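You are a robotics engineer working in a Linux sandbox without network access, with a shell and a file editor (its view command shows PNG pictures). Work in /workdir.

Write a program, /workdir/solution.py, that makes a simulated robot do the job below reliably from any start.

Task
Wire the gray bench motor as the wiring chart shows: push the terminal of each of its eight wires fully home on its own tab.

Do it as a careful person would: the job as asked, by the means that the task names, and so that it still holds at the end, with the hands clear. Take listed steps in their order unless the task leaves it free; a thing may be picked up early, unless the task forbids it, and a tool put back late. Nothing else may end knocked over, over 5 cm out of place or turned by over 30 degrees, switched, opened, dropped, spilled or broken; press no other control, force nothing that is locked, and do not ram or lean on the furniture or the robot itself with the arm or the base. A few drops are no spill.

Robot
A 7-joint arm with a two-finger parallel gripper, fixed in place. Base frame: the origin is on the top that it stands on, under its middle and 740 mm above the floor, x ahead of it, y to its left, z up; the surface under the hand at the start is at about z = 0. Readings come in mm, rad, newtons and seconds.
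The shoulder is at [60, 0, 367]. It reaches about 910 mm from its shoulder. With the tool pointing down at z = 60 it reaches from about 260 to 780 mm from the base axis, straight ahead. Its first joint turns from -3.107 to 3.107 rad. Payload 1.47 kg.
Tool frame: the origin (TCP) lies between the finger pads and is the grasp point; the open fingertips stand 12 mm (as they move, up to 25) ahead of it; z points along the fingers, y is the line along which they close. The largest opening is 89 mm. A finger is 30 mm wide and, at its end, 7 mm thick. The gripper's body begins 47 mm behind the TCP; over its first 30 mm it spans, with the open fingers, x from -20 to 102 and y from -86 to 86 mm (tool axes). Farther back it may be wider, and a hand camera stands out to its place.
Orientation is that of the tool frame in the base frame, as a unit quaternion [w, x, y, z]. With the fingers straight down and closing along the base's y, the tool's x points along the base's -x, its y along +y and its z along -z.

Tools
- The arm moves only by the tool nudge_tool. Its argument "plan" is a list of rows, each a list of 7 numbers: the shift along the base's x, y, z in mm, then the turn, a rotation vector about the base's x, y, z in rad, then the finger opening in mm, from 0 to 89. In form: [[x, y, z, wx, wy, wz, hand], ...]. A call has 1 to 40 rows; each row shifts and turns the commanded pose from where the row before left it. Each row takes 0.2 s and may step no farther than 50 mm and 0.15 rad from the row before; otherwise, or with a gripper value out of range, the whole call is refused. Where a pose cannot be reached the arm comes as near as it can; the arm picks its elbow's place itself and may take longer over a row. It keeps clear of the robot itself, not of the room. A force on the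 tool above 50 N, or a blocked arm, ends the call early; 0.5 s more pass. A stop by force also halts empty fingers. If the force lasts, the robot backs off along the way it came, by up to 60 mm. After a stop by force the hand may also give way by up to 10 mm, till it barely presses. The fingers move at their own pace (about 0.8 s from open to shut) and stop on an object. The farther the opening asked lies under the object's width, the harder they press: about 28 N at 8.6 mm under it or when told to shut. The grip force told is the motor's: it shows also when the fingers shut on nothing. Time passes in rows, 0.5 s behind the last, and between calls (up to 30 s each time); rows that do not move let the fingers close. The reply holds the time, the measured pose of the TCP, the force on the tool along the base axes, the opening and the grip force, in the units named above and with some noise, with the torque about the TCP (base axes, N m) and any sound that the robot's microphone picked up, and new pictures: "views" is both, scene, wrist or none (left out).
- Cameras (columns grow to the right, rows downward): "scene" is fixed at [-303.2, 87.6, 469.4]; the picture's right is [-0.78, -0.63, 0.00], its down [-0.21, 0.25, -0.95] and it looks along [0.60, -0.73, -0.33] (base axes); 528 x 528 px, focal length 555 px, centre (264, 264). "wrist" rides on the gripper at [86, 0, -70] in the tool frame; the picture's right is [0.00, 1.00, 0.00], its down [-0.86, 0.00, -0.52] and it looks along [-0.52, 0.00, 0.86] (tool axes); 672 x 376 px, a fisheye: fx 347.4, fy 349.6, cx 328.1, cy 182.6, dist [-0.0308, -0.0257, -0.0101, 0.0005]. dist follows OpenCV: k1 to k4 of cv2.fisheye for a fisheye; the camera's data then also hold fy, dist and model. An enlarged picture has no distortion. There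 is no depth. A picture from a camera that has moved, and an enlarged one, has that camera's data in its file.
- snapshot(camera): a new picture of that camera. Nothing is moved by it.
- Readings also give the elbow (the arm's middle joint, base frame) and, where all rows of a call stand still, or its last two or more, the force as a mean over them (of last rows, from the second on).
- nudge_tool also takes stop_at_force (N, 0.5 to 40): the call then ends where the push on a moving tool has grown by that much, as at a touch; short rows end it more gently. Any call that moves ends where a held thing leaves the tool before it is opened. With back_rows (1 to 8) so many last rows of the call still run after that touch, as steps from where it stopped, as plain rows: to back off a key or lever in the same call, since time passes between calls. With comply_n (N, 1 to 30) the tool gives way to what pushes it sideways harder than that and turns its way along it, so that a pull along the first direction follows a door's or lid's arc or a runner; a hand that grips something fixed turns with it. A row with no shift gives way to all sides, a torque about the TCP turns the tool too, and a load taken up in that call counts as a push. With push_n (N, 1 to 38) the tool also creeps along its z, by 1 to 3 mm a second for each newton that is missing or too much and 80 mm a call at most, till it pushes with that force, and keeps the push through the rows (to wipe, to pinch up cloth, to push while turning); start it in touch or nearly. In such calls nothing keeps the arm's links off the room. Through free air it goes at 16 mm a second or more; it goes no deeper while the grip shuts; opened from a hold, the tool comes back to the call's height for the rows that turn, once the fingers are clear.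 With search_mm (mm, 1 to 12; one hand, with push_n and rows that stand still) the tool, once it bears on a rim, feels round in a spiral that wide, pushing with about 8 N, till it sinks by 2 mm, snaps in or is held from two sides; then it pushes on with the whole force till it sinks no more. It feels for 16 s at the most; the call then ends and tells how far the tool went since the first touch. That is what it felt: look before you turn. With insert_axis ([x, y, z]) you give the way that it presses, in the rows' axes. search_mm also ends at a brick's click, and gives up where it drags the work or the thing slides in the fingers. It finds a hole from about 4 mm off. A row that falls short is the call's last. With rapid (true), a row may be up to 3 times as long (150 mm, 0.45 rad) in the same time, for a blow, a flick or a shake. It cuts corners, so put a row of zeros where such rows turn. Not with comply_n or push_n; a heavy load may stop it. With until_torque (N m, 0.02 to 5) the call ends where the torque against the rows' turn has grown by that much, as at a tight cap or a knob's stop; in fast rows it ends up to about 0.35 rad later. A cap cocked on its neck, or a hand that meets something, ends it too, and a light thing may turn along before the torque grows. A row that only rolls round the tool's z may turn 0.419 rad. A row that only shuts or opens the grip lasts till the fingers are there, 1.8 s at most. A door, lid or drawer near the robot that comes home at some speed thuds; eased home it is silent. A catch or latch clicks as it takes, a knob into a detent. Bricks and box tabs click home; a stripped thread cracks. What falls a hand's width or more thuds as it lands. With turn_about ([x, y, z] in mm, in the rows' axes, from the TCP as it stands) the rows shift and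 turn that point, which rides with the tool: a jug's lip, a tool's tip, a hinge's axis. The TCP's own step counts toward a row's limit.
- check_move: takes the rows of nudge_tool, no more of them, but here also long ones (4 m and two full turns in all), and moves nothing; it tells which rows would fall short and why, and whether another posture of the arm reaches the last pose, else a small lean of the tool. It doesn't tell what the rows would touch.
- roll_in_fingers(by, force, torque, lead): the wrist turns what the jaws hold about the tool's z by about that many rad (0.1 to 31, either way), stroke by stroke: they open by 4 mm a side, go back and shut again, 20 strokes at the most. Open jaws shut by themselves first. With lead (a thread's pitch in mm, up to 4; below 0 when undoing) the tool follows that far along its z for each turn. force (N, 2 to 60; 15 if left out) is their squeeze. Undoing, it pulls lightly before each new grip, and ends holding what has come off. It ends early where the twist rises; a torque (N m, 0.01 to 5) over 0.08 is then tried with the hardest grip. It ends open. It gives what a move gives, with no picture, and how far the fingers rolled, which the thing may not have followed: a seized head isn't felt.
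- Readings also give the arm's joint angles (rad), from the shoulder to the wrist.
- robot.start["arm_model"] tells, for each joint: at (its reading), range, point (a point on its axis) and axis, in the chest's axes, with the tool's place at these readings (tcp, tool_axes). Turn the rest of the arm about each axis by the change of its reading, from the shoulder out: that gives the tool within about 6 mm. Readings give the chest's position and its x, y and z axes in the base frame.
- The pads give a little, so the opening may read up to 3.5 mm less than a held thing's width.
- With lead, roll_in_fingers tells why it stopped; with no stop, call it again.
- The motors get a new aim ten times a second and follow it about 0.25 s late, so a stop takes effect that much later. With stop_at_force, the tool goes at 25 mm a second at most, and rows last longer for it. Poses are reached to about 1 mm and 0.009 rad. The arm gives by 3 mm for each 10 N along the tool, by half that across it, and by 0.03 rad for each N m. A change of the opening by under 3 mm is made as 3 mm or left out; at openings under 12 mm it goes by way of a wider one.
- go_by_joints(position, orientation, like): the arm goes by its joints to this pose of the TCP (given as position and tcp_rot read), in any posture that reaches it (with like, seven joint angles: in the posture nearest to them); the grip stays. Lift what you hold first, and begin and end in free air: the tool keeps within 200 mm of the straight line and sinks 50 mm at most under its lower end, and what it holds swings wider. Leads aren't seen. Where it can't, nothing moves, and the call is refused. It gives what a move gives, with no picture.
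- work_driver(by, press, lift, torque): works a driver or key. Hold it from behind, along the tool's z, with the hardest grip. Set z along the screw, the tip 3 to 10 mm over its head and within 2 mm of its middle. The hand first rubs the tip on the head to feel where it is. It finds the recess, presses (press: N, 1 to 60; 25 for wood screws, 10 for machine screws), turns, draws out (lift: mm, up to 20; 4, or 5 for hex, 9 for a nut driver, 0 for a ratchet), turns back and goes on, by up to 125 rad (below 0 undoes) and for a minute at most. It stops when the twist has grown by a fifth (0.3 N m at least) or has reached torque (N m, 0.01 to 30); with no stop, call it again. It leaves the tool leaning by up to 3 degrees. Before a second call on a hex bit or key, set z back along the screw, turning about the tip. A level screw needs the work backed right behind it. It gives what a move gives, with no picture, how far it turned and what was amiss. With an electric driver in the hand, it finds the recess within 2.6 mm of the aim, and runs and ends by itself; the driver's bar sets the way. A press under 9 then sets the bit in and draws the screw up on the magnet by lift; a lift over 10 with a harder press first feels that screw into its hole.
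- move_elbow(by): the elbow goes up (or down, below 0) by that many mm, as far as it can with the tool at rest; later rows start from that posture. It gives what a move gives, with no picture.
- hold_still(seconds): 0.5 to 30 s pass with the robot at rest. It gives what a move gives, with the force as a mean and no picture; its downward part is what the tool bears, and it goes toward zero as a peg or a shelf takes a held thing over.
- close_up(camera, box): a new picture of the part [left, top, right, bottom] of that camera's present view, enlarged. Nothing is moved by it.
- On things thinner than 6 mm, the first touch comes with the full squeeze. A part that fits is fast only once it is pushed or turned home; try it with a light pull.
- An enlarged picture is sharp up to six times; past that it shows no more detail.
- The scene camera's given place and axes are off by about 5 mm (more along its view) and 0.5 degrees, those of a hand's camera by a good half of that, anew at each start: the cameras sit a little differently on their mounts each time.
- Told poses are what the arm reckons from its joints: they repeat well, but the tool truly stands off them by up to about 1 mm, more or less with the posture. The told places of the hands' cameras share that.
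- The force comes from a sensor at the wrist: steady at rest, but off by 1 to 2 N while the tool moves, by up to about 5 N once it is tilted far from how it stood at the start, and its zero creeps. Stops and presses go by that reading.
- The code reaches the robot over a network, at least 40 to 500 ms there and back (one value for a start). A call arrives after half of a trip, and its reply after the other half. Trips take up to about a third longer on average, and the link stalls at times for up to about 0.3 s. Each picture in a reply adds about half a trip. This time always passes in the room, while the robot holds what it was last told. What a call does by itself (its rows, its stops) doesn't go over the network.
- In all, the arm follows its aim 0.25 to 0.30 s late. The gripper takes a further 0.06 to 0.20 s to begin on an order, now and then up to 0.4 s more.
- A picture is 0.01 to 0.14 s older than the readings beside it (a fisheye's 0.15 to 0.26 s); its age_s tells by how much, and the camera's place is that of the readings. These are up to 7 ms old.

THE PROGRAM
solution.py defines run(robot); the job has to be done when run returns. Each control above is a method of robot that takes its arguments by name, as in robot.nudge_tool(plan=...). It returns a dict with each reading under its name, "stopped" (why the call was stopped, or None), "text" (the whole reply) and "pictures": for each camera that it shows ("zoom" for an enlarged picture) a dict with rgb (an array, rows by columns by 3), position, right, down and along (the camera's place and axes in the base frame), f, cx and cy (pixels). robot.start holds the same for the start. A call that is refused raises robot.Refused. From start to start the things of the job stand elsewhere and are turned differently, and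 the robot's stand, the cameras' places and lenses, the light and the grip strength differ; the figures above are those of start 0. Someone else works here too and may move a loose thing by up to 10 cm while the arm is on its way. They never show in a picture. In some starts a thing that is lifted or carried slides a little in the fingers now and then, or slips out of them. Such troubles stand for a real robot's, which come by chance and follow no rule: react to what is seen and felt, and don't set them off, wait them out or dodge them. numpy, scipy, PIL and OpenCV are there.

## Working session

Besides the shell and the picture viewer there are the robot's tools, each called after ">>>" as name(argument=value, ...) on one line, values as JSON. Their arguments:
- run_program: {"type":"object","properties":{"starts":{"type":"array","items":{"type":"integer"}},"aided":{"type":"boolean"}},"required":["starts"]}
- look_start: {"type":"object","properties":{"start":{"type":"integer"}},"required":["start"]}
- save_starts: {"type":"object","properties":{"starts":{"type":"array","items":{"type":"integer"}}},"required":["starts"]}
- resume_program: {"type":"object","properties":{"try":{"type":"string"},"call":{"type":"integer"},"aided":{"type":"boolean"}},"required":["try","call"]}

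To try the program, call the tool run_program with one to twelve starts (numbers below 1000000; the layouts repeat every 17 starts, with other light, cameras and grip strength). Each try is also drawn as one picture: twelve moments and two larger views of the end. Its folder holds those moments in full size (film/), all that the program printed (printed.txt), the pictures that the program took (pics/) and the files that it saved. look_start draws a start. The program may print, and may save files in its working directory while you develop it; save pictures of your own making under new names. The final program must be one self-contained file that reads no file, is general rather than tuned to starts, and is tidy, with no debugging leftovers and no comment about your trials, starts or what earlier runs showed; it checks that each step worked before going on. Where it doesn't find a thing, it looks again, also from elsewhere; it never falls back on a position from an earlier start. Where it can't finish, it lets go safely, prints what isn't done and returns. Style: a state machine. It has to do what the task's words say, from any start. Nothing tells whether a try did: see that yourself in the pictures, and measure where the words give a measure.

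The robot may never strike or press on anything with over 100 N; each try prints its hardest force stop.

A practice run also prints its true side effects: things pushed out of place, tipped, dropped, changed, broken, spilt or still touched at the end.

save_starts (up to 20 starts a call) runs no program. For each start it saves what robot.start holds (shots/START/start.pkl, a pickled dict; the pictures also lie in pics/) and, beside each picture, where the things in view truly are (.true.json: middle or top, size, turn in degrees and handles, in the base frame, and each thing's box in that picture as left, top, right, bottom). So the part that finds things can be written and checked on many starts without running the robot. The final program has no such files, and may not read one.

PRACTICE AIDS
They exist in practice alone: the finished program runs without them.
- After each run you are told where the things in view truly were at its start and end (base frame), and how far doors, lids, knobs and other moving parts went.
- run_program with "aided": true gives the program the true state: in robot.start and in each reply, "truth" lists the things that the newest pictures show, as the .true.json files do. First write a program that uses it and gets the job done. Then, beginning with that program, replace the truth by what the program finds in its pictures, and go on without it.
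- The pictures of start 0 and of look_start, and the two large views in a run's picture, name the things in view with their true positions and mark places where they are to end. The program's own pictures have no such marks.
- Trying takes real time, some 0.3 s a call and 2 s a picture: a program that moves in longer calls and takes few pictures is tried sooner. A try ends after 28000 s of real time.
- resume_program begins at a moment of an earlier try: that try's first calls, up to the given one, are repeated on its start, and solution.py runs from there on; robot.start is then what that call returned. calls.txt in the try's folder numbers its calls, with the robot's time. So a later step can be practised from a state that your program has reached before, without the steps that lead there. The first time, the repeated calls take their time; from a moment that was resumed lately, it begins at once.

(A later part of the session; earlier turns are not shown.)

```bash
cd /workdir; cat src/10_model.py src/20_motor.py src/30_colours.py
```

```text
"""Wires the bench motor: every spade terminal goes onto the tab that the chart gives for its colour.

Lengths are in mm and angles in degrees unless a name says otherwise. Once the motor is found, all
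places are in the motor frame: its origin is on the table under the middle of the lower row of tabs,
x points into the motor, y to the left and z up.
"""
import contextlib
import itertools
from collections import Counter
from dataclasses import dataclass
from functools import lru_cache

import cv2
import numpy as np
from scipy import ndimage
from scipy.optimize import least_squares
from scipy.sparse.csgraph import connected_components, dijkstra
from scipy.spatial import cKDTree
from scipy.spatial.transform import Rotation


# ---------------------------------------------------------------- geometry

class Pose:
    """A rigid transform."""

    def __init__(self, p=(0, 0, 0), R=None):
        self.p = np.array(p, float)
        self.R = np.eye(3) if R is None else np.array(R, float)

    def __call__(self, points):
        return np.asarray(points, float) @ self.R.T + self.p

    def __matmul__(self, other):
        return Pose(self(other.p), self.R @ other.R)

    def inverse(self):
        return Pose(-self.p @ self.R, self.R.T)

    def shifted(self, by):
        return Pose(self.p + by, self.R)

    def at_height(self, z):
        return Pose([self.p[0], self.p[1], z], self.R)

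    def varied(self, change):
        """This pose after a shift and a rotation vector (rad), both in its own axes."""
        return self @ Pose(change[:3], Rotation.from_rotvec(change[3:6]).as_matrix())


def turn(axis, angle):
    return Rotation.from_euler(axis, angle, degrees=True).as_matrix()


def turn_between(start, end):
    return Rotation.from_matrix(end @ start.T).as_rotvec()


def bearing(vector):
    return float(np.degrees(np.arctan2(vector[1], vector[0])))


def wrapped(angle, around=0.0):
    return (angle - around + 180) % 360 - 180 + around


def unit(vector):
    return vector / (np.linalg.norm(vector, axis=-1, keepdims=True) + 1e-12)


def facing(yaw, tilt=0.0):
    """Tool axes with the fingers down and the camera looking along yaw; tilt swings the tips ahead."""
    return turn('z', yaw) @ turn('y', -tilt) @ np.diag([-1.0, 1.0, -1.0])


def corners(box):
    """The corners of a box (x0, x1, y0, y1, z0, z1)."""
    return np.array(list(itertools.product(box[0:2], box[2:4], box[4:6])), float)


def lattice(box, step):
    """Points that fill a box, at most one step apart."""
    spans = [np.linspace(low, high, int(np.ceil((high - low) / step)) + 1) for low, high in np.reshape(box, (3, 2))]
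    return np.stack(np.meshgrid(*spans), -1).reshape(-1, 3)


# ---------------------------------------------------------------- the shapes of motor, terminal and hand

# Feet of the tabs in the chart's order: the lower row from the left, then the upper row from the left.
TABS = np.array([[0, 45, 56], [0, 15, 56], [0, -15, 56], [0, -45, 56],
                 [0, 58, 98], [0, 28, 98], [0, -2, 98], [0, -34, 98]], float)
TAB_NAMES = ['START', 'COM', 'RUN', 'CAP', 'LINE', 'NEUT', 'LINK', 'GND']
TAB_MIDDLES = TABS + [-2.5, 0, 0]
TAB_PLATE = corners((0, 0.05, -5.75, 5.75, -3.6, 3.6))
TAB_BLADE = np.vstack([corners((-8.1, 0, -3.05, 3.05, -0.45, 0.45)), corners((-9.55, -9.5, -2, 2, -0.25, 0.25))])
TAB_STRAP = corners((0, 0.05, 0, 30, -1.7, 1.7)) + TABS[6]
MOTOR_BOXES = [(5, 170, -105, 105, 25, 132), (25, 170, -125, 125, 0, 165), (-1, 6, -62, 72, 43, 125)]

# A terminal's frame lies at its middle, with x toward its mouth and y across its width.
HALF_LENGTH, HALF_WIDTH, HALF_HEIGHT = 13.5, 5.3, 3.3
SLEEVE = corners((-2.5, HALF_LENGTH, -HALF_WIDTH, HALF_WIDTH, -HALF_HEIGHT, HALF_HEIGHT))
BARREL = np.array([turn('x', angle) @ [x, 3.2, 0] for x in (-HALF_LENGTH, -2.5) for angle in range(0, 360, 30)])


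def fingertip(opening):
    """How far the fingertips stand ahead of the TCP; they swing on links of 55 mm."""
    return float(np.sqrt(55 ** 2 - (opening / 2 - 8.5) ** 2) - 29.8)


def hand_boxes(opening):
    """The hand as boxes in the tool frame; the first two are the finger plates."""
    half, tip = opening / 2, fingertip(opening)
    one_side = [(15, half, half + 7, tip - 37, tip),
                (7.5, half + 7, half + 14, tip - 37, tip - 5),
                (14, half + 1, half + 17, -47, tip - 35),
                (8, half + 17, half + 27, -47, tip - 39),
                (8, half + 27, half + 39, -47, tip - 48),
                (8, half + 27, 46 + 0.9 * half, -70, tip - 57)]
    boxes = [(-x, x, *sorted((side * y0, side * y1)), z0, z1)
             for x, y0, y1, z0, z1 in one_side for side in (1, -1)]
    body = [(-22, 22, -43, 43, -77, -47), (-14, 14, -51, 51, -110, -47), (-30, 30, -37, 37, -240, -77),
            (-42, 42, -22, 22, -240, -77), (-22, 22, -48, 48, -240, -110), (-55, -30, -15, 15, -120, -81)]
    camera = [(69, 103, -22, 22, -96, -61), (34, 85, -6, 6, -140, -85)]
    return np.array(boxes + body + camera)


# ---------------------------------------------------------------- cameras

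class View:
    """A picture with the pose of its camera and, for the wrist camera, of the hand in front of it."""

    def __init__(self, picture, camera, tool=None, opening=None):
        self.picture, self.camera, self.tool, self.opening = picture, camera, tool, opening
        self.rgb = picture['rgb']
        self.height, self.width = self.rgb.shape[:2]

    def project(self, points, camera=None):
        lens = self.picture
        x, y, z = np.moveaxis((camera or self.camera).inverse()(points), -1, 0)
        if lens.get('model') == 'fisheye':
            radius = np.hypot(x, y) + 1e-9
            scale = self._distorted(np.arctan2(radius, z)) / radius
        else:
            scale = 1 / np.maximum(z, 1.0)
        return np.stack([lens['cx'] + lens['f'] * x * scale,
                         lens['cy'] + lens.get('fy', lens['f']) * y * scale], -1)

    def _distorted(self, angle):
        return angle * np.polyval([*self.picture['dist'][::-1], 1], angle ** 2)

    def rays(self, pixels):
        lens = self.picture
        flat = (np.asarray(pixels, float) - [lens['cx'], lens['cy']]) / [lens['f'], lens.get('fy', lens['f'])]
        ahead = np.ones(flat.shape[:-1])
        if lens.get('model') == 'fisheye':
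            radius, angles = np.linalg.norm(flat, axis=-1) + 1e-9, np.linspace(0, 1.25, 200)
            ahead = radius / np.tan(np.interp(radius, self._distorted(angles), angles))
        return unit(np.concatenate([flat, ahead[..., None]], -1)) @ self.camera.R.T

    def on_level(self, pixels, z):
        """Where the pixels' rays come down to the height z."""
        rays = self.rays(pixels)
        return self.camera.p + rays * ((z - self.camera.p[2]) / np.minimum(rays[..., 2:], -1e-3))

    def scale(self, point):
        """Pixels for each mm at a point."""
        return self.picture['f'] / max(self.camera.inverse()(point)[2], 1.0)

    def covered(self, solids, margin=0):
        """The mask of the pixels that these convex solids cover."""
        mask = np.zeros((self.height, self.width), np.uint8)
        for solid in solids:
            pixels = np.clip(self.project(solid) - 0.5, -1e5, 1e5)
            cv2.fillConvexPoly(mask, cv2.convexHull(np.round(pixels * 8).astype(np.int32)), 1, shift=3)
        return cv2.dilate(mask, disc(margin)) > 0

    def hand(self):
        """The parts of the hand that stand in the picture."""
        return [self.tool(corners(box)) for box in hand_boxes(self.opening)[:13]]


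def disc(radius):
    size = 2 * int(round(radius)) + 1
    return cv2.getStructuringElement(cv2.MORPH_ELLIPSE, (size, size))


def sample(image, pixels, outside=0.0):
    """Values of an image between its pixels, whose middles lie at half numbers."""
    return ndimage.map_coordinates(np.asarray(image, np.float32), [pixels[..., 1] - 0.5, pixels[..., 0] - 0.5],
                                   order=1, cval=outside)


def outline(view, solids, hidden=(), gap=3.0):
    """Points on the seen outline of a union of convex solids, and the outline's normals in the picture."""
    shapes = []
    for solid in [*solids, *hidden]:
        pixels = view.project(solid)
        ring = cv2.convexHull(pixels.astype(np.float32), returnPoints=False)[:, 0]
        sides = np.roll(pixels[ring], -1, 0) - pixels[ring]
        normals = unit(sides[:, ::-1] * [1, -1])
        normals *= np.sign(((pixels[ring] - pixels.mean(0)) * normals).sum())
        shapes.append((solid[ring], np.linalg.norm(sides, axis=1), normals, (normals * pixels[ring]).sum(1)))
    points, directions, owners = [], [], []
    for index, (ring, lengths, normals, _) in enumerate(shapes[:len(solids)]):
        for start, end, length, normal in zip(ring, np.roll(ring, -1, 0), lengths, normals):
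            count = min(int(length / gap), 60)
            points += [start + (end - start) * (k + 1) / (count + 1) for k in range(count)]
            directions += [normal] * count
            owners += [index] * count
    points, directions = np.reshape(points, (-1, 3)), np.reshape(directions, (-1, 2))
    pixels = view.project(points)
    seen = ((pixels > 4) & (pixels < [view.width - 4, view.height - 4])).all(1)
    for index, (_, _, normals, offsets) in enumerate(shapes):
        margin = 1.5 if index < len(solids) else 4.0
        seen &= ((pixels @ normals.T - offsets).max(1) > margin) | (np.array(owners) == index)
    return points[seen], directions[seen]


def falling_edges(image, pixels, normals, reach):
    """The steepest fall of a grey image, or change of a coloured one, along each normal: its pixel and slope."""
    steps = np.arange(-reach - 1, reach + 1.01, 0.5)
    lines = pixels[:, None] + steps[None, :, None] * normals[:, None]
    profiles = [sample(channel, lines) for channel in cv2.split(image)]
    falls = -2 * ndimage.gaussian_filter1d(profiles, 1.5, axis=2, order=1, mode='nearest')
    fall = falls[0] if len(falls) == 1 else np.linalg.norm(falls, axis=0)
    rows, best = np.arange(len(pixels)), fall[:, 1:-1].argmax(1) + 1
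    before, peak, after = fall[rows, best - 1], fall[rows, best], fall[rows, best + 1]
    fraction = np.clip((after - before) / np.maximum(2 * (2 * peak - before - after), 1e-9), -1, 1)
    return pixels + (steps[best] + 0.5 * fraction)[:, None] * normals, peak


def edge_misses(view, camera, points, normals, pixels):
    """How far the points lie outside the edges found for them."""
    return ((view.project(points, camera) - pixels) * normals).sum(1)


def softened(misses, size):
    """Residuals for a least-squares fit in which misses far above this size count for little."""
    return misses / (1 + (misses / size) ** 2) ** 0.35


def peaks(image, radius, floor, count):
    """The pixels of the strongest local maxima."""
    rows, columns = np.nonzero((image >= cv2.dilate(image, disc(radius))) & (image > floor))
    order = np.argsort(-image[rows, columns])[:count]
    return np.stack([columns[order], rows[order]], 1) + 0.5


# ---------------------------------------------------------------- finding the motor

def wire_fans(views):
    """Places on the table where thin lines of several wire colours lie together, the likeliest first."""
    cell, cells = 15.0, 120
    seen = np.zeros((3, cells, cells), np.float32)
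    for view in views:
        rgb = cv2.GaussianBlur(view.rgb.astype(np.float32), (0, 0), 0.6) + 8
        for channel, lead in enumerate((1.9, 1.12, 1.35)):
            mask = (rgb[..., channel] > lead * np.delete(rgb, channel, 2).max(2)).astype(np.uint8)
            wide = cv2.dilate(cv2.erode(mask, disc(3)), disc(12))
            places = view.on_level(np.argwhere(mask > wide)[:, ::-1] + 0.5, 2.0)
            index = np.floor(places[:, :2] / cell + cells / 2).astype(int)
            index = index[((index >= 0) & (index < cells)).all(1)]
            seen[channel, index[:, 1], index[:, 0]] = 1
    nearby = [cv2.filter2D(layer, -1, disc(150 / cell).astype(np.float32)) for layer in seen]
    score = cv2.GaussianBlur(np.prod(np.clip(nearby, 0.5, np.reshape([8, 40, 30], (3, 1, 1))), axis=0), (0, 0), 3)
    places = (peaks(score, 12, 20, 3) - cells / 2) * cell
    return [place for place in places if 250 < np.linalg.norm(place) < 760]


def brassiness(view):
    rgb = view.rgb.astype(np.float32)
    return (rgb[..., 0] + rgb[..., 1]) / 2 - rgb[..., 2]


def brass_spots(view, scale):
    """How much each pixel looks like the middle of a brass piece of a tab's size."""
    smooth = cv2.GaussianBlur(brassiness(view), (0, 0), 2.2 * scale)
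    size = 2 * int(7.5 * scale) + 1
    spots = cv2.morphologyEx(smooth, cv2.MORPH_TOPHAT, np.ones((size, size), np.uint8))
    return np.where(view.covered(view.hand()), 0, spots).astype(np.float32)


def find_board(view):
    """The motor frame from the pattern of the tabs in a picture taken from above, or None."""
    scale = view.picture['f'] / (view.camera.p[2] - TABS[:, 2].mean())
    spots = peaks(brass_spots(view, scale), 8 * scale, 14, 90)
    best, best_score = None, 5.0
    for left, right in ((0, 3), (0, 2), (1, 3), (4, 6), (5, 7)):
        places = view.on_level(spots, TABS[left, 2])
        spans = np.linalg.norm(places[:, None] - places[None], axis=2)
        for i, j in np.argwhere(abs(spans / (TABS[left, 1] - TABS[right, 1]) - 1) < 0.07):
            R = turn('z', bearing(places[i] - places[j]) - 90)
            frame = Pose((places[i] + places[j] - R @ (TAB_MIDDLES[left] + TAB_MIDDLES[right])) / 2, R)
            if frame.inverse()(view.camera.p)[0] > -20:
                continue
            misses = np.linalg.norm(view.project(frame(TAB_MIDDLES))[:, None] - spots, axis=2).min(1) / scale
            score = np.exp(-(misses / 3.5) ** 2).sum()
            if score > best_score:
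                best, best_score = frame, score
    note('find_board', round(best_score, 2), len(spots))  #DEV
    return best


class Calibration:
    """Fits the motor frame and the error of the wrist camera's mount to the outlines of tabs and fingers."""

    SOLIDS = [shape + foot for foot in TABS for shape in (TAB_PLATE, TAB_BLADE)]
    # Expected sizes of the unknowns: frame shift and turn, mount shift and turn, swelling of outlines.
    SPREAD = np.array([30, 30, 0.3, 0.001, 0.001, 0.2, 4, 4, 6, 0.015, 0.015, 0.015, 0.3])

    def __init__(self, frame):
        self.first_guess = frame
        self.unknowns = np.zeros(13)
        self.told, self.edges, self.fingers = [], [], []

    @property
    def frame(self):
        return self.first_guess.varied(self.unknowns[:6])

    @property
    def mount(self):
        return self.unknowns[6:12]

    def _corrected(self, told):
        back = self.frame.inverse()
        return View(told.picture, back @ told.camera.varied(self.mount), back @ told.tool, told.opening)

    def _measure(self, told, reach, shift=0.0):
        view = self._corrected(told)
        points, normals = outline(view, self.SOLIDS, [TAB_STRAP, *view.hand()], gap=2.0)
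        scale = view.scale(TABS.mean(0))
        pixels, slope = falling_edges(brassiness(view), view.project(points) + shift, normals, reach * scale)
        sharp = slope > 6
        return points[sharp], normals[sharp] / scale, pixels[sharp]

    def _misses(self, unknowns):
        back = self.first_guess.varied(unknowns[:6]).inverse()
        return [edge_misses(told, back @ told.camera.varied(unknowns[6:12]), *edges) + unknowns[12]
                for told, edges in zip(self.told, self.edges)]

    def _solve(self):
        def residuals(unknowns):
            fingers = [4 * softened(edge_misses(told, told.camera.varied(unknowns[6:12]), *edges), 0.3)
                       for told, edges in self.fingers]
            return np.concatenate([*(softened(misses, 0.15) for misses in self._misses(unknowns)),
                                   *fingers, unknowns / self.SPREAD])
        self.unknowns = least_squares(residuals, self.unknowns, x_scale=self.SPREAD, max_nfev=25).x

    def add_board(self, told):
        """Takes in a view, posed as the robot told it; returns whether the tabs were found in it."""
        view = self._corrected(told)
        scale = view.scale(TABS.mean(0))
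        steps = np.arange(-16, 16.1, 0.5) * scale
        shifts = np.stack(np.meshgrid(steps, steps), -1).reshape(-1, 1, 2)
        match = np.sqrt(sample(brass_spots(view, scale), view.project(TAB_MIDDLES) + shifts)).sum(1)
        before = self.unknowns
        self.told.append(told)
        self.edges.append(self._measure(told, 2.0, shifts[match.argmax()]))
        for reach in (1.2, 0.6):
            self._solve()
            self.edges[-1] = self._measure(told, reach)
        self._solve()
        misses = abs(self._misses(self.unknowns)[-1])
        note('calib', len(misses), np.round([np.median(abs(m)) for m in self._misses(self.unknowns)], 3), np.round(self.unknowns * np.r_[1, 1, 1, 57.3, 57.3, 57.3, 1, 1, 1, 57.3, 57.3, 57.3, 1], 2))  #DEV
        if (misses < 0.25).sum() > max(60, 0.6 * len(misses)):
            return True
        del self.told[-1], self.edges[-1]
        self.unknowns = before
        return False

    def add_fingers(self, views):
        """Takes in views of the nearly shut fingers before several backgrounds; returns whether they were found."""
        told = View(views[-1].picture, views[-1].tool.inverse() @ views[-1].camera,
                    opening=np.mean([view.opening for view in views]))
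        brightest = np.max([view.rgb.mean(2) for view in views], axis=0)
        half = told.opening / 2
        flanks = [([15, side * (half + 7.2), z], [side, 0]) for side in (1, -1) for z in np.linspace(14, 20, 12)]
        tips = [([15, side * (half + y), 23.7], [0, -1]) for side in (1, -1) for y in np.linspace(3.8, 5.8, 12)]
        points, normals = (np.array(part, float) for part in zip(*flanks, *tips))
        scale = told.scale(points[0])
        pixels, slope = falling_edges(-brightest, told.project(points, told.camera.varied(self.mount)),
                                      normals, 2.0 * scale)
        sharp = slope > 5
        self.fingers.append((told, (points[sharp], normals[sharp] / scale, pixels[sharp])))
        self._solve()
        note('fingers', sharp.sum(), edge_misses(told, told.camera.varied(self.mount), *self.fingers[-1][1])[::6], np.round([np.median(abs(m)) for m in self._misses(self.unknowns)], 3), np.round(self.unknowns * np.r_[1, 1, 1, 57.3, 57.3, 57.3, 1, 1, 1, 57.3, 57.3, 57.3, 1], 2))  #DEV
        return sharp.mean() > 0.5


# ---------------------------------------------------------------- the chart and its colours

def read_swatches(view):
    """The paper's colour and those of the chart's eight patches in the order of TABS, or None."""
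    smooth = cv2.GaussianBlur(view.rgb.astype(np.float32), (0, 0), 1.0)
    contrast = cv2.morphologyEx(smooth, cv2.MORPH_GRADIENT, disc(1)).max(2)
    count, labels, stats, middles = cv2.connectedComponentsWithStats((contrast < 12).astype(np.uint8), connectivity=4)
    patches = []
    for label in np.nonzero((stats[:, 4] > 600) & (stats[:, 4] < 12000))[0]:
        sides = cv2.minAreaRect(np.argwhere(labels == label).astype(np.float32))[1]
        if stats[label, 4] > 0.85 * sides[0] * sides[1] and max(sides) < 1.7 * min(sides):
            patches.append(label)
    patches = [label for label in patches if 0.6 < stats[label, 4] / np.median(stats[patches, 4]) < 1.6]
    if len(patches) != len(TABS):
        return None
    rays = view.rays(middles[patches])
    leftward, upward = (rays[:, 1:] / rays[:, :1]).T
    order = [k for row in np.argsort(upward).reshape(2, 4) for k in sorted(row, key=lambda k: -leftward[k])]
    inside = np.isin(labels, patches).astype(np.uint8)
    paper = np.median(smooth[cv2.dilate(inside, disc(12)) > cv2.dilate(inside, disc(5))], axis=0)
    return paper, np.array([np.median(smooth[labels == patches[k]], axis=0) for k in order])


class Palette:
    """Tells for each pixel whose tab's colour it has."""

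    TABLE = len(TABS)

    def __init__(self, paper, swatches, table):
        self.white = paper / paper.mean()
        paints, table = swatches / paper * 190, table / self.white
        shades = [(self.TABLE, table * light * [warmth, 1, 1 / warmth])
                  for light in (0.2, 0.3, 0.45, 0.6, 0.8, 1.0, 1.1, 1.2, 1.3, 1.4) for warmth in (0.97, 1.01, 1.05)]
        shades += [(self.TABLE, np.hypot(table, glare)) for glare in (70, 110)]
        shades = [(owner, shade) for owner, shade in shades if self._exposed(shade).min() < 215]
        for tab, paint in enumerate(paints):
            looks = [np.hypot(paint, gloss) for gloss in (0, 25, 45, 65)]
            looks += [paint * light * [warmth, 1, 1 / warmth] for light in (0.5, 0.7, 1.0) for warmth in (1.0, 1.1)]
            matt = np.sqrt(np.maximum(paint ** 2 - 45 ** 2, 0.3 * paint ** 2))
            looks += [matt * light for light in (0.75, 1.0, 1.25)]
            looks += [paint * light for light in (1.25, 1.4, 1.55) if np.median(paint) > 180]
            shades += [(tab, look * share + 0.8 * table * (1 - share)) for look in looks for share in (1.0, 0.8, 0.6)]
        self.owners = np.array([owner for owner, _ in shades], np.uint8)
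        self.tree = cKDTree(self._tones(np.array([self._exposed(shade) for _, shade in shades])))
        self.vivid = np.nonzero(np.linalg.norm(self._tones(paints)[:, :2], axis=1) > 0.65)[0]
        self.dark = np.nonzero(paints.max(1) < 135)[0]

    def _exposed(self, rgb):
        """A colour as the camera gives it: what is too bright burns out toward white."""
        return np.minimum(rgb + max(np.sort(rgb)[1:].mean() - 255, 0), 255 / self.white)

    @staticmethod
    def _tones(rgb):
        level = np.log(rgb + 12)
        return np.stack([level[..., 0] - level[..., 1], level[..., 2] - level[..., 1], 0.3 * level.max(-1)], -1)

    @lru_cache(maxsize=8)
    def labels(self, view):
        smooth = cv2.GaussianBlur(view.rgb.astype(np.float32), (0, 0), 0.8)
        labels = self.owners[self.tree.query(self._tones(smooth / self.white))[1]]
        # The blurred rim of a vivid thing looks like one of the dull colours.
        vivid = np.isin(labels, self.vivid).astype(np.uint8)
        labels[cv2.dilate(vivid, disc(2)) > vivid] = self.TABLE
        return labels

    def masks(self, view, tab, scale):
        """The pixels of a tab's colour, made whole where another wire runs across, and those of the other colours."""
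        labels = self.labels(view)
        own, foreign = (labels == tab).astype(np.uint8), ((labels != tab) & (labels != self.TABLE)).astype(np.uint8)
        own |= foreign & cv2.morphologyEx(own, cv2.MORPH_CLOSE, disc(2.5 * scale))
        own = cv2.morphologyEx(own, cv2.MORPH_CLOSE, disc(0.9 * scale))
        return own, foreign & ~own
```

>>> run_program(starts=[100,101,102,103,104,105,106,107,108,109,110,111], aided=true)

```text
start 100: the program ran to its end; ended at 850 s after 499 calls; force stops 0; side effects: none; picture: runs/036_start100/film.png
truly, at the start (base frame, mm): white motor wire middle [319.0, -406.0, 12.0]; white spade terminal middle [313.0, -465.0, 3.0], turned -174.0 degrees; black motor wire middle [292.0, -382.0, 9.0]; black spade terminal middle [239.0, -449.0, 3.0], turned -178.0 degrees; green motor wire middle [266.0, -374.0, 7.0]; green spade terminal middle [191.0, -461.0, 3.0], turned -175.0 degrees; red motor wire middle [341.0, -612.0, 21.0]; red spade terminal middle [335.0, -584.0, 3.0], turned 0.0 degrees; orange motor wire middle [314.0, -611.0, 10.0]; orange spade terminal middle [280.0, -557.0, 3.0], turned 5.0 degrees; brown motor wire middle [294.0, -618.0, 8.0]; brown spade terminal middle [249.0, -544.0, 3.0], turned 0.0 degrees; blue motor wire middle [281.0, -655.0, 7.0]; blue spade terminal middle [222.0, -593.0, 3.0], turned 3.0 degrees; yellow motor wire middle [253.0, -637.0, 7.0]; yellow spade terminal middle [183.0, -527.0, 3.0], turned 2.0 degrees
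truly, at the end (base frame, mm): white motor wire middle [312.0, -448.0, 58.0]; white spade terminal middle [346.0, -478.0, 98.0], turned -90.0 degrees; black motor wire middle [303.0, -419.0, 45.0]; black spade terminal middle [346.0, -448.0, 98.0], turned -90.0 degrees; green motor wire middle [294.0, -467.0, 37.0]; green spade terminal middle [346.0, -540.0, 98.0], turned -90.0 degrees; red motor wire middle [317.0, -549.0, 45.0]; red spade terminal middle [346.0, -521.0, 56.0], turned -90.0 degrees; orange motor wire middle [309.0, -578.0, 29.0]; orange spade terminal middle [346.0, -551.0, 56.0], turned -90.0 degrees; brown motor wire middle [299.0, -547.0, 23.0]; brown spade terminal middle [346.0, -491.0, 56.0], turned -90.0 degrees; blue motor wire middle [297.0, -567.0, 36.0]; blue spade terminal middle [346.0, -508.0, 98.0], turned -90.0 degrees; yellow motor wire middle [281.0, -547.0, 15.0]; yellow spade terminal middle [346.0, -461.0, 56.0], turned -90.0 degrees
All eight terminals are home.

start 101: the program ran to its end; ended at 901 s after 563 calls; force stops 0; side effects: none; picture: runs/036_start101/film.png
truly, at the start (base frame, mm): white motor wire middle [282.0, -393.0, 12.0]; white spade terminal middle [272.0, -442.0, 3.0], turned 176.0 degrees; black motor wire middle [250.0, -372.0, 9.0]; black spade terminal middle [199.0, -431.0, 3.0], turned 177.0 degrees; green motor wire middle [224.0, -368.0, 8.0]; green spade terminal middle [152.0, -454.0, 3.0], turned -179.0 degrees; red motor wire middle [272.0, -578.0, 12.0]; red spade terminal middle [276.0, -530.0, 3.0], turned 4.0 degrees; orange motor wire middle [259.0, -607.0, 10.0]; orange spade terminal middle [233.0, -550.0, 3.0], turned -6.0 degrees; brown motor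 wire middle [248.0, -635.0, 8.0]; brown spade terminal middle [203.0, -579.0, 3.0], turned -4.0 degrees; blue motor wire middle [231.0, -634.0, 7.0]; blue spade terminal middle [174.0, -546.0, 3.0], turned 4.0 degrees; yellow motor wire middle [210.0, -657.0, 6.0]; yellow spade terminal middle [128.0, -567.0, 3.0], turned -8.0 degrees
truly, at the end (base frame, mm): white motor wire middle [261.0, -448.0, 60.0]; white spade terminal middle [296.0, -478.0, 98.0], turned -90.0 degrees; black motor wire middle [252.0, -420.0, 47.0]; black spade terminal middle [296.0, -448.0, 98.0], turned -90.0 degrees; green motor wire middle [243.0, -468.0, 38.0]; green spade terminal middle [296.0, -540.0, 98.0], turned -90.0 degrees; red motor wire middle [267.0, -550.0, 36.0]; red spade terminal middle [296.0, -521.0, 56.0], turned -90.0 degrees; orange motor wire middle [257.0, -571.0, 27.0]; orange spade terminal middle [296.0, -551.0, 56.0], turned -90.0 degrees; brown motor wire middle [248.0, -548.0, 24.0]; brown spade terminal middle [296.0, -491.0, 56.0], turned -90.0 degrees; blue motor wire middle [244.0, -569.0, 36.0]; blue spade terminal middle [296.0, -508.0, 98.0], turned -90.0 degrees; yellow motor wire middle [228.0, -545.0, 17.0]; yellow spade terminal middle [296.0, -461.0, 56.0], turned -90.0 degrees
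All eight terminals are home.

start 102: the program ran to its end; ended at 837 s after 469 calls; force stops 0; side effects: none; picture: runs/036_start102/film.png
truly, at the start (base frame, mm): white motor wire middle [225.0, -399.0, 12.0]; white spade terminal middle [210.0, -454.0, 3.0], turned 175.0 degrees; black motor wire middle [198.0, -386.0, 9.0]; black spade terminal middle [158.0, -458.0, 3.0], turned -179.0 degrees; green motor wire middle [160.0, -368.0, 8.0]; green spade terminal middle [70.0, -444.0, 3.0], turned 180.0 degrees; red motor wire middle [234.0, -612.0, 17.0]; red spade terminal middle [210.0, -589.0, 3.0], turned 0.0 degrees; orange motor wire middle [209.0, -605.0, 10.0]; orange spade terminal middle [176.0, -545.0, 3.0], turned -1.0 degrees; brown motor wire middle [192.0, -615.0, 8.0]; brown spade terminal middle [145.0, -538.0, 3.0], turned 6.0 degrees; blue motor wire middle [184.0, -657.0, 7.0]; blue spade terminal middle [123.0, -596.0, 3.0], turned 8.0 degrees; yellow motor wire middle [161.0, -667.0, 6.0]; yellow spade terminal middle [72.0, -587.0, 3.0], turned 7.0 degrees
truly, at the end (base frame, mm): white motor wire middle [212.0, -450.0, 58.0]; white spade terminal middle [246.0, -478.0, 98.0], turned -90.0 degrees; black motor wire middle [203.0, -423.0, 43.0]; black spade terminal middle [246.0, -448.0, 98.0], turned -90.0 degrees; green motor wire middle [193.0, -466.0, 39.0]; green spade terminal middle [246.0, -540.0, 98.0], turned -90.0 degrees; red motor wire middle [215.0, -547.0, 45.0]; red spade terminal middle [246.0, -521.0, 56.0], turned -90.0 degrees; orange motor wire middle [208.0, -573.0, 28.0]; orange spade terminal middle [246.0, -551.0, 56.0], turned -90.0 degrees; brown motor wire middle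 [199.0, -550.0, 23.0]; brown spade terminal middle [246.0, -491.0, 56.0], turned -90.0 degrees; blue motor wire middle [193.0, -564.0, 37.0]; blue spade terminal middle [246.0, -508.0, 98.0], turned -90.0 degrees; yellow motor wire middle [177.0, -541.0, 16.0]; yellow spade terminal middle [246.0, -461.0, 56.0], turned -90.0 degrees
All eight terminals are home.

start 103: the program ran to its end; ended at 756 s after 442 calls; force stops 0; side effects: none; picture: runs/036_start103/film.png
truly, at the start (base frame, mm): white motor wire middle [323.0, -389.0, 12.0]; white spade terminal middle [294.0, -432.0, 3.0], turned 176.0 degrees; black motor wire middle [305.0, -372.0, 9.0]; black spade terminal middle [262.0, -431.0, 3.0], turned 178.0 degrees; green motor wire middle [266.0, -381.0, 8.0]; green spade terminal middle [190.0, -475.0, 3.0], turned 176.0 degrees; red motor wire middle [339.0, -614.0, 19.0]; red spade terminal middle [314.0, -597.0, 3.0], turned 7.0 degrees; orange motor wire middle [317.0, -619.0, 10.0]; orange spade terminal middle [285.0, -575.0, 3.0], turned 0.0 degrees; brown motor wire middle [297.0, -629.0, 8.0]; brown spade terminal middle [248.0, -565.0, 3.0], turned 2.0 degrees; blue motor wire middle [279.0, -653.0, 7.0]; blue spade terminal middle [218.0, -589.0, 3.0], turned -5.0 degrees; yellow motor wire middle [262.0, -652.0, 6.0]; yellow spade terminal middle [175.0, -553.0, 3.0], turned 2.0 degrees
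truly, at the end (base frame, mm): white motor wire middle [309.0, -446.0, 63.0]; white spade terminal middle [346.0, -478.0, 98.0], turned -90.0 degrees; black motor wire middle [301.0, -422.0, 47.0]; black spade terminal middle [346.0, -448.0, 98.0], turned -90.0 degrees; green motor wire middle [293.0, -468.0, 38.0]; green spade terminal middle [346.0, -540.0, 98.0], turned -90.0 degrees; red motor wire middle [314.0, -549.0, 46.0]; red spade terminal middle [346.0, -521.0, 56.0], turned -90.0 degrees; orange motor wire middle [305.0, -575.0, 35.0]; orange spade terminal middle [346.0, -551.0, 56.0], turned -90.0 degrees; brown motor wire middle [297.0, -543.0, 24.0]; brown spade terminal middle [346.0, -491.0, 56.0], turned -90.0 degrees; blue motor wire middle [293.0, -567.0, 36.0]; blue spade terminal middle [346.0, -508.0, 98.0], turned -90.0 degrees; yellow motor wire middle [277.0, -547.0, 17.0]; yellow spade terminal middle [346.0, -461.0, 56.0], turned -90.0 degrees
All eight terminals are home.

start 104: the program ran to its end; ended at 1009 s after 525 calls; force stops 0; side effects: none; picture: runs/036_start104/film.png
truly, at the start (base frame, mm): white motor wire middle [447.0, 273.0, 12.0]; white spade terminal middle [500.0, 259.0, 3.0], turned -88.0 degrees; black motor wire middle [428.0, 248.0, 9.0]; black spade terminal middle [493.0, 202.0, 3.0], turned -88.0 degrees; green motor wire middle [405.0, 218.0, 8.0]; green spade terminal middle [471.0, 128.0, 3.0], turned -90.0 degrees; red motor wire middle [637.0, 274.0, 13.0]; red spade terminal middle [592.0, 271.0, 3.0], turned 97.0 degrees; orange motor wire middle [676.0, 265.0, 10.0]; orange spade terminal middle [646.0, 226.0, 3.0], turned 89.0 degrees; brown motor wire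 middle [661.0, 240.0, 9.0]; brown spade terminal middle [582.0, 200.0, 3.0], turned 87.0 degrees; blue motor wire middle [703.0, 233.0, 7.0]; blue spade terminal middle [636.0, 178.0, 3.0], turned 90.0 degrees; yellow motor wire middle [695.0, 220.0, 6.0]; yellow spade terminal middle [585.0, 160.0, 3.0], turned 98.0 degrees
truly, at the end (base frame, mm): white motor wire middle [497.0, 260.0, 60.0]; white spade terminal middle [528.0, 295.0, 98.0], turned 0.0 degrees; black motor wire middle [470.0, 252.0, 45.0]; black spade terminal middle [498.0, 295.0, 98.0], turned 0.0 degrees; green motor wire middle [518.0, 243.0, 38.0]; green spade terminal middle [590.0, 295.0, 98.0], turned 0.0 degrees; red motor wire middle [599.0, 266.0, 37.0]; red spade terminal middle [571.0, 295.0, 56.0], turned 1.0 degrees; orange motor wire middle [624.0, 256.0, 31.0]; orange spade terminal middle [601.0, 295.0, 56.0], turned 0.0 degrees; brown motor wire middle [598.0, 248.0, 24.0]; brown spade terminal middle [541.0, 295.0, 56.0], turned 0.0 degrees; blue motor wire middle [615.0, 242.0, 37.0]; blue spade terminal middle [558.0, 295.0, 98.0], turned 0.0 degrees; yellow motor wire middle [597.0, 225.0, 17.0]; yellow spade terminal middle [511.0, 295.0, 56.0], turned 0.0 degrees
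All eight terminals are home.

start 105: the program ran to its end; ended at 866 s after 482 calls; force stops 0; side effects: none; picture: runs/036_start105/film.png
truly, at the start (base frame, mm): white motor wire middle [322.0, -443.0, 12.0]; white spade terminal middle [299.0, -493.0, 3.0], turned 179.0 degrees; black motor wire middle [298.0, -415.0, 9.0]; black spade terminal middle [243.0, -461.0, 3.0], turned -173.0 degrees; green motor wire middle [272.0, -396.0, 8.0]; green spade terminal middle [189.0, -453.0, 3.0], turned -173.0 degrees; red motor wire middle [329.0, -663.0, 16.0]; red spade terminal middle [302.0, -644.0, 3.0], turned 4.0 degrees; orange motor wire middle [312.0, -655.0, 10.0]; orange spade terminal middle [288.0, -595.0, 3.0], turned -8.0 degrees; brown motor wire middle [300.0, -694.0, 8.0]; brown spade terminal middle [247.0, -652.0, 3.0], turned 5.0 degrees; blue motor wire middle [279.0, -681.0, 8.0]; blue spade terminal middle [229.0, -589.0, 3.0], turned -3.0 degrees; yellow motor wire middle [255.0, -709.0, 6.0]; yellow spade terminal middle [152.0, -624.0, 3.0], turned 3.0 degrees
truly, at the end (base frame, mm): white motor wire middle [310.0, -496.0, 61.0]; white spade terminal middle [346.0, -528.0, 98.0], turned -90.0 degrees; black motor wire middle [302.0, -464.0, 50.0]; black spade terminal middle [346.0, -498.0, 98.0], turned -90.0 degrees; green motor wire middle [293.0, -519.0, 39.0]; green spade terminal middle [346.0, -590.0, 98.0], turned -90.0 degrees; red motor wire middle [316.0, -599.0, 43.0]; red spade terminal middle [346.0, -571.0, 56.0], turned -90.0 degrees; orange motor wire middle [310.0, -624.0, 25.0]; orange spade terminal middle [346.0, -601.0, 56.0], turned -90.0 degrees; brown motor wire middle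 [295.0, -594.0, 31.0]; brown spade terminal middle [346.0, -541.0, 56.0], turned -90.0 degrees; blue motor wire middle [295.0, -621.0, 36.0]; blue spade terminal middle [346.0, -558.0, 98.0], turned -90.0 degrees; yellow motor wire middle [279.0, -598.0, 17.0]; yellow spade terminal middle [346.0, -511.0, 56.0], turned -89.0 degrees
All eight terminals are home.

start 106: the program ran to its end; ended at 791 s after 501 calls; force stops 0; side effects: none; picture: runs/036_start106/film.png
truly, at the start (base frame, mm): white motor wire middle [258.0, -361.0, 12.0]; white spade terminal middle [231.0, -422.0, 3.0], turned 178.0 degrees; black motor wire middle [252.0, -317.0, 9.0]; black spade terminal middle [208.0, -370.0, 3.0], turned -173.0 degrees; green motor wire middle [226.0, -306.0, 8.0]; green spade terminal middle [159.0, -380.0, 3.0], turned 179.0 degrees; red motor wire middle [293.0, -564.0, 22.0]; red spade terminal middle [284.0, -538.0, 3.0], turned 4.0 degrees; orange motor wire middle [260.0, -549.0, 10.0]; orange spade terminal middle [227.0, -483.0, 3.0], turned -6.0 degrees; brown motor wire middle [250.0, -587.0, 8.0]; brown spade terminal middle [208.0, -535.0, 3.0], turned 2.0 degrees; blue motor wire middle [230.0, -589.0, 7.0]; blue spade terminal middle [166.0, -504.0, 3.0], turned 4.0 degrees; yellow motor wire middle [203.0, -600.0, 6.0]; yellow spade terminal middle [104.0, -506.0, 3.0], turned -2.0 degrees
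truly, at the end (base frame, mm): white motor wire middle [261.0, -398.0, 58.0]; white spade terminal middle [296.0, -428.0, 98.0], turned -90.0 degrees; black motor wire middle [251.0, -368.0, 49.0]; black spade terminal middle [296.0, -398.0, 98.0], turned -90.0 degrees; green motor wire middle [243.0, -423.0, 37.0]; green spade terminal middle [296.0, -490.0, 98.0], turned -90.0 degrees; red motor wire middle [268.0, -496.0, 39.0]; red spade terminal middle [296.0, -471.0, 56.0], turned -90.0 degrees; orange motor wire middle [264.0, -531.0, 24.0]; orange spade terminal middle [296.0, -501.0, 56.0], turned -90.0 degrees; brown motor wire middle [245.0, -496.0, 29.0]; brown spade terminal middle [296.0, -441.0, 56.0], turned -90.0 degrees; blue motor wire middle [247.0, -523.0, 35.0]; blue spade terminal middle [296.0, -458.0, 98.0], turned -90.0 degrees; yellow motor wire middle [231.0, -499.0, 16.0]; yellow spade terminal middle [296.0, -411.0, 56.0], turned -90.0 degrees
All eight terminals are home.

start 107: the program ran to its end; ended at 747 s after 448 calls; force stops 0; side effects: none; picture: runs/036_start107/film.png
truly, at the start (base frame, mm): white motor wire middle [320.0, -346.0, 12.0]; white spade terminal middle [302.0, -396.0, 3.0], turned -174.0 degrees; black motor wire middle [296.0, -340.0, 9.0]; black spade terminal middle [258.0, -416.0, 3.0], turned -178.0 degrees; green motor wire middle [276.0, -297.0, 8.0]; green spade terminal middle [196.0, -358.0, 3.0], turned 173.0 degrees; red motor wire middle [324.0, -561.0, 16.0]; red spade terminal middle [300.0, -552.0, 3.0], turned -6.0 degrees; orange motor wire middle [318.0, -559.0, 10.0]; orange spade terminal middle [279.0, -502.0, 3.0], turned 5.0 degrees; brown motor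 wire middle [298.0, -587.0, 9.0]; brown spade terminal middle [246.0, -533.0, 3.0], turned -2.0 degrees; blue motor wire middle [279.0, -596.0, 7.0]; blue spade terminal middle [217.0, -522.0, 3.0], turned 2.0 degrees; yellow motor wire middle [260.0, -597.0, 6.0]; yellow spade terminal middle [180.0, -495.0, 3.0], turned -7.0 degrees
truly, at the end (base frame, mm): white motor wire middle [310.0, -397.0, 60.0]; white spade terminal middle [346.0, -428.0, 98.0], turned -90.0 degrees; black motor wire middle [303.0, -373.0, 43.0]; black spade terminal middle [346.0, -398.0, 98.0], turned -90.0 degrees; green motor wire middle [293.0, -423.0, 37.0]; green spade terminal middle [346.0, -490.0, 98.0], turned -90.0 degrees; red motor wire middle [315.0, -496.0, 48.0]; red spade terminal middle [346.0, -471.0, 56.0], turned -90.0 degrees; orange motor wire middle [311.0, -529.0, 26.0]; orange spade terminal middle [346.0, -501.0, 56.0], turned -90.0 degrees; brown motor wire middle [295.0, -499.0, 30.0]; brown spade terminal middle [346.0, -441.0, 56.0], turned -90.0 degrees; blue motor wire middle [294.0, -519.0, 37.0]; blue spade terminal middle [346.0, -458.0, 98.0], turned -90.0 degrees; yellow motor wire middle [278.0, -498.0, 17.0]; yellow spade terminal middle [346.0, -411.0, 56.0], turned -90.0 degrees
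All eight terminals are home.

start 108: the program ran to its end; ended at 1050 s after 593 calls; force stops 0; side effects: none; picture: runs/036_start108/film.png
truly, at the start (base frame, mm): white motor wire middle [325.0, -380.0, 12.0]; white spade terminal middle [305.0, -408.0, 3.0], turned -175.0 degrees; black motor wire middle [312.0, -386.0, 10.0]; black spade terminal middle [279.0, -466.0, 3.0], turned 174.0 degrees; green motor wire middle [269.0, -366.0, 8.0]; green spade terminal middle [175.0, -440.0, 3.0], turned -174.0 degrees; red motor wire middle [327.0, -598.0, 14.0]; red spade terminal middle [312.0, -559.0, 3.0], turned 6.0 degrees; orange motor wire middle [317.0, -627.0, 10.0]; orange spade terminal middle [282.0, -598.0, 3.0], turned -2.0 degrees; brown motor wire middle [307.0, -624.0, 8.0]; brown spade terminal middle [280.0, -552.0, 3.0], turned -5.0 degrees; blue motor wire middle [284.0, -630.0, 7.0]; blue spade terminal middle [232.0, -538.0, 3.0], turned 2.0 degrees; yellow motor wire middle [254.0, -642.0, 6.0]; yellow spade terminal middle [163.0, -539.0, 3.0], turned -3.0 degrees
truly, at the end (base frame, mm): white motor wire middle [310.0, -452.0, 65.0]; white spade terminal middle [346.0, -478.0, 98.0], turned -90.0 degrees; black motor wire middle [306.0, -424.0, 39.0]; black spade terminal middle [346.0, -448.0, 98.0], turned -90.0 degrees; green motor wire middle [296.0, -455.0, 40.0]; green spade terminal middle [346.0, -540.0, 98.0], turned -90.0 degrees; red motor wire middle [316.0, -549.0, 40.0]; red spade terminal middle [346.0, -521.0, 56.0], turned -90.0 degrees; orange motor wire middle [308.0, -571.0, 34.0]; orange spade terminal middle [346.0, -551.0, 56.0], turned -90.0 degrees; brown motor wire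 middle [299.0, -551.0, 22.0]; brown spade terminal middle [346.0, -491.0, 56.0], turned -90.0 degrees; blue motor wire middle [296.0, -572.0, 35.0]; blue spade terminal middle [346.0, -508.0, 98.0], turned -90.0 degrees; yellow motor wire middle [280.0, -550.0, 17.0]; yellow spade terminal middle [346.0, -461.0, 56.0], turned -90.0 degrees
All eight terminals are home.

start 109: the program ran to its end; ended at 714 s after 442 calls; force stops 0; side effects: none; picture: runs/036_start109/film.png
truly, at the start (base frame, mm): white motor wire middle [321.0, -382.0, 13.0]; white spade terminal middle [286.0, -415.0, 3.0], turned -177.0 degrees; black motor wire middle [302.0, -360.0, 9.0]; black spade terminal middle [249.0, -403.0, 3.0], turned 180.0 degrees; green motor wire middle [257.0, -383.0, 9.0]; green spade terminal middle [173.0, -475.0, 3.0], turned -179.0 degrees; red motor wire middle [328.0, -606.0, 15.0]; red spade terminal middle [306.0, -574.0, 3.0], turned -1.0 degrees; orange motor wire middle [309.0, -607.0, 10.0]; orange spade terminal middle [276.0, -550.0, 3.0], turned -4.0 degrees; brown motor wire middle [295.0, -626.0, 8.0]; brown spade terminal middle [246.0, -560.0, 3.0], turned 1.0 degrees; blue motor wire middle [279.0, -644.0, 7.0]; blue spade terminal middle [216.0, -567.0, 3.0], turned 3.0 degrees; yellow motor wire middle [257.0, -654.0, 6.0]; yellow spade terminal middle [168.0, -563.0, 3.0], turned -7.0 degrees
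truly, at the end (base frame, mm): white motor wire middle [310.0, -444.0, 67.0]; white spade terminal middle [346.0, -478.0, 98.0], turned -90.0 degrees; black motor wire middle [301.0, -419.0, 49.0]; black spade terminal middle [346.0, -448.0, 98.0], turned -91.0 degrees; green motor wire middle [294.0, -466.0, 38.0]; green spade terminal middle [346.0, -540.0, 98.0], turned -90.0 degrees; red motor wire middle [315.0, -551.0, 42.0]; red spade terminal middle [346.0, -521.0, 56.0], turned -90.0 degrees; orange motor wire middle [308.0, -577.0, 29.0]; orange spade terminal middle [346.0, -551.0, 56.0], turned -90.0 degrees; brown motor wire middle [297.0, -545.0, 23.0]; brown spade terminal middle [346.0, -491.0, 56.0], turned -90.0 degrees; blue motor wire middle [294.0, -569.0, 37.0]; blue spade terminal middle [346.0, -508.0, 98.0], turned -90.0 degrees; yellow motor wire middle [278.0, -546.0, 17.0]; yellow spade terminal middle [346.0, -461.0, 56.0], turned -90.0 degrees
All eight terminals are home.

start 110: the program ran to its end; ended at 803 s after 478 calls; force stops 0; side effects: none; picture: runs/036_start110/film.png
truly, at the start (base frame, mm): white motor wire middle [281.0, -434.0, 13.0]; white spade terminal middle [262.0, -473.0, 3.0], turned 173.0 degrees; black motor wire middle [261.0, -425.0, 9.0]; black spade terminal middle [225.0, -491.0, 3.0], turned 176.0 degrees; green motor wire middle [214.0, -431.0, 8.0]; green spade terminal middle [141.0, -526.0, 3.0], turned -173.0 degrees; red motor wire middle [287.0, -664.0, 18.0]; red spade terminal middle [261.0, -646.0, 3.0], turned 4.0 degrees; orange motor wire middle [260.0, -656.0, 10.0]; orange spade terminal middle [227.0, -599.0, 3.0], turned 1.0 degrees; brown motor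 wire middle [248.0, -691.0, 8.0]; brown spade terminal middle [207.0, -646.0, 3.0], turned -5.0 degrees; blue motor wire middle [226.0, -681.0, 8.0]; blue spade terminal middle [170.0, -592.0, 3.0], turned -8.0 degrees; yellow motor wire middle [209.0, -689.0, 6.0]; yellow spade terminal middle [129.0, -579.0, 3.0], turned -8.0 degrees
truly, at the end (base frame, mm): white motor wire middle [260.0, -499.0, 63.0]; white spade terminal middle [296.0, -528.0, 98.0], turned -90.0 degrees; black motor wire middle [253.0, -473.0, 44.0]; black spade terminal middle [296.0, -498.0, 98.0], turned -90.0 degrees; green motor wire middle [244.0, -515.0, 37.0]; green spade terminal middle [296.0, -590.0, 98.0], turned -90.0 degrees; red motor wire middle [265.0, -597.0, 46.0]; red spade terminal middle [296.0, -571.0, 56.0], turned -90.0 degrees; orange motor wire middle [259.0, -626.0, 26.0]; orange spade terminal middle [296.0, -601.0, 56.0], turned -90.0 degrees; brown motor wire middle [245.0, -594.0, 32.0]; brown spade terminal middle [296.0, -541.0, 56.0], turned -90.0 degrees; blue motor wire middle [246.0, -623.0, 37.0]; blue spade terminal middle [296.0, -558.0, 98.0], turned -90.0 degrees; yellow motor wire middle [230.0, -602.0, 17.0]; yellow spade terminal middle [296.0, -511.0, 56.0], turned -90.0 degrees
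All eight terminals are home.

start 111: the program ran to its end; ended at 858 s after 539 calls; force stops 0; side effects: none; picture: runs/036_start111/film.png
truly, at the start (base frame, mm): white motor wire middle [335.0, -434.0, 13.0]; white spade terminal middle [325.0, -474.0, 3.0], turned 179.0 degrees; black motor wire middle [310.0, -411.0, 9.0]; black spade terminal middle [267.0, -456.0, 3.0], turned -175.0 degrees; green motor wire middle [280.0, -394.0, 8.0]; green spade terminal middle [195.0, -451.0, 3.0], turned 178.0 degrees; red motor wire middle [320.0, -630.0, 13.0]; red spade terminal middle [325.0, -583.0, 3.0], turned -8.0 degrees; orange motor wire middle [312.0, -670.0, 10.0]; orange spade terminal middle [274.0, -632.0, 3.0], turned 0.0 degrees; brown motor wire middle [296.0, -667.0, 9.0]; brown spade terminal middle [244.0, -591.0, 3.0], turned -5.0 degrees; blue motor wire middle [285.0, -703.0, 7.0]; blue spade terminal middle [235.0, -635.0, 3.0], turned -2.0 degrees; yellow motor wire middle [256.0, -719.0, 6.0]; yellow spade terminal middle [154.0, -646.0, 3.0], turned -5.0 degrees
truly, at the end (base frame, mm): white motor wire middle [310.0, -499.0, 64.0]; white spade terminal middle [346.0, -528.0, 98.0], turned -90.0 degrees; black motor wire middle [301.0, -468.0, 51.0]; black spade terminal middle [346.0, -498.0, 98.0], turned -89.0 degrees; green motor wire middle [292.0, -519.0, 39.0]; green spade terminal middle [346.0, -590.0, 98.0], turned -90.0 degrees; red motor wire middle [317.0, -598.0, 35.0]; red spade terminal middle [346.0, -571.0, 56.0], turned -90.0 degrees; orange motor wire middle [306.0, -625.0, 34.0]; orange spade terminal middle [346.0, -601.0, 56.0], turned -90.0 degrees; brown motor wire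 middle [299.0, -605.0, 24.0]; brown spade terminal middle [346.0, -541.0, 56.0], turned -90.0 degrees; blue motor wire middle [294.0, -617.0, 36.0]; blue spade terminal middle [346.0, -558.0, 98.0], turned -90.0 degrees; yellow motor wire middle [278.0, -596.0, 17.0]; yellow spade terminal middle [346.0, -511.0, 56.0], turned -90.0 degrees
All eight terminals are home.
```

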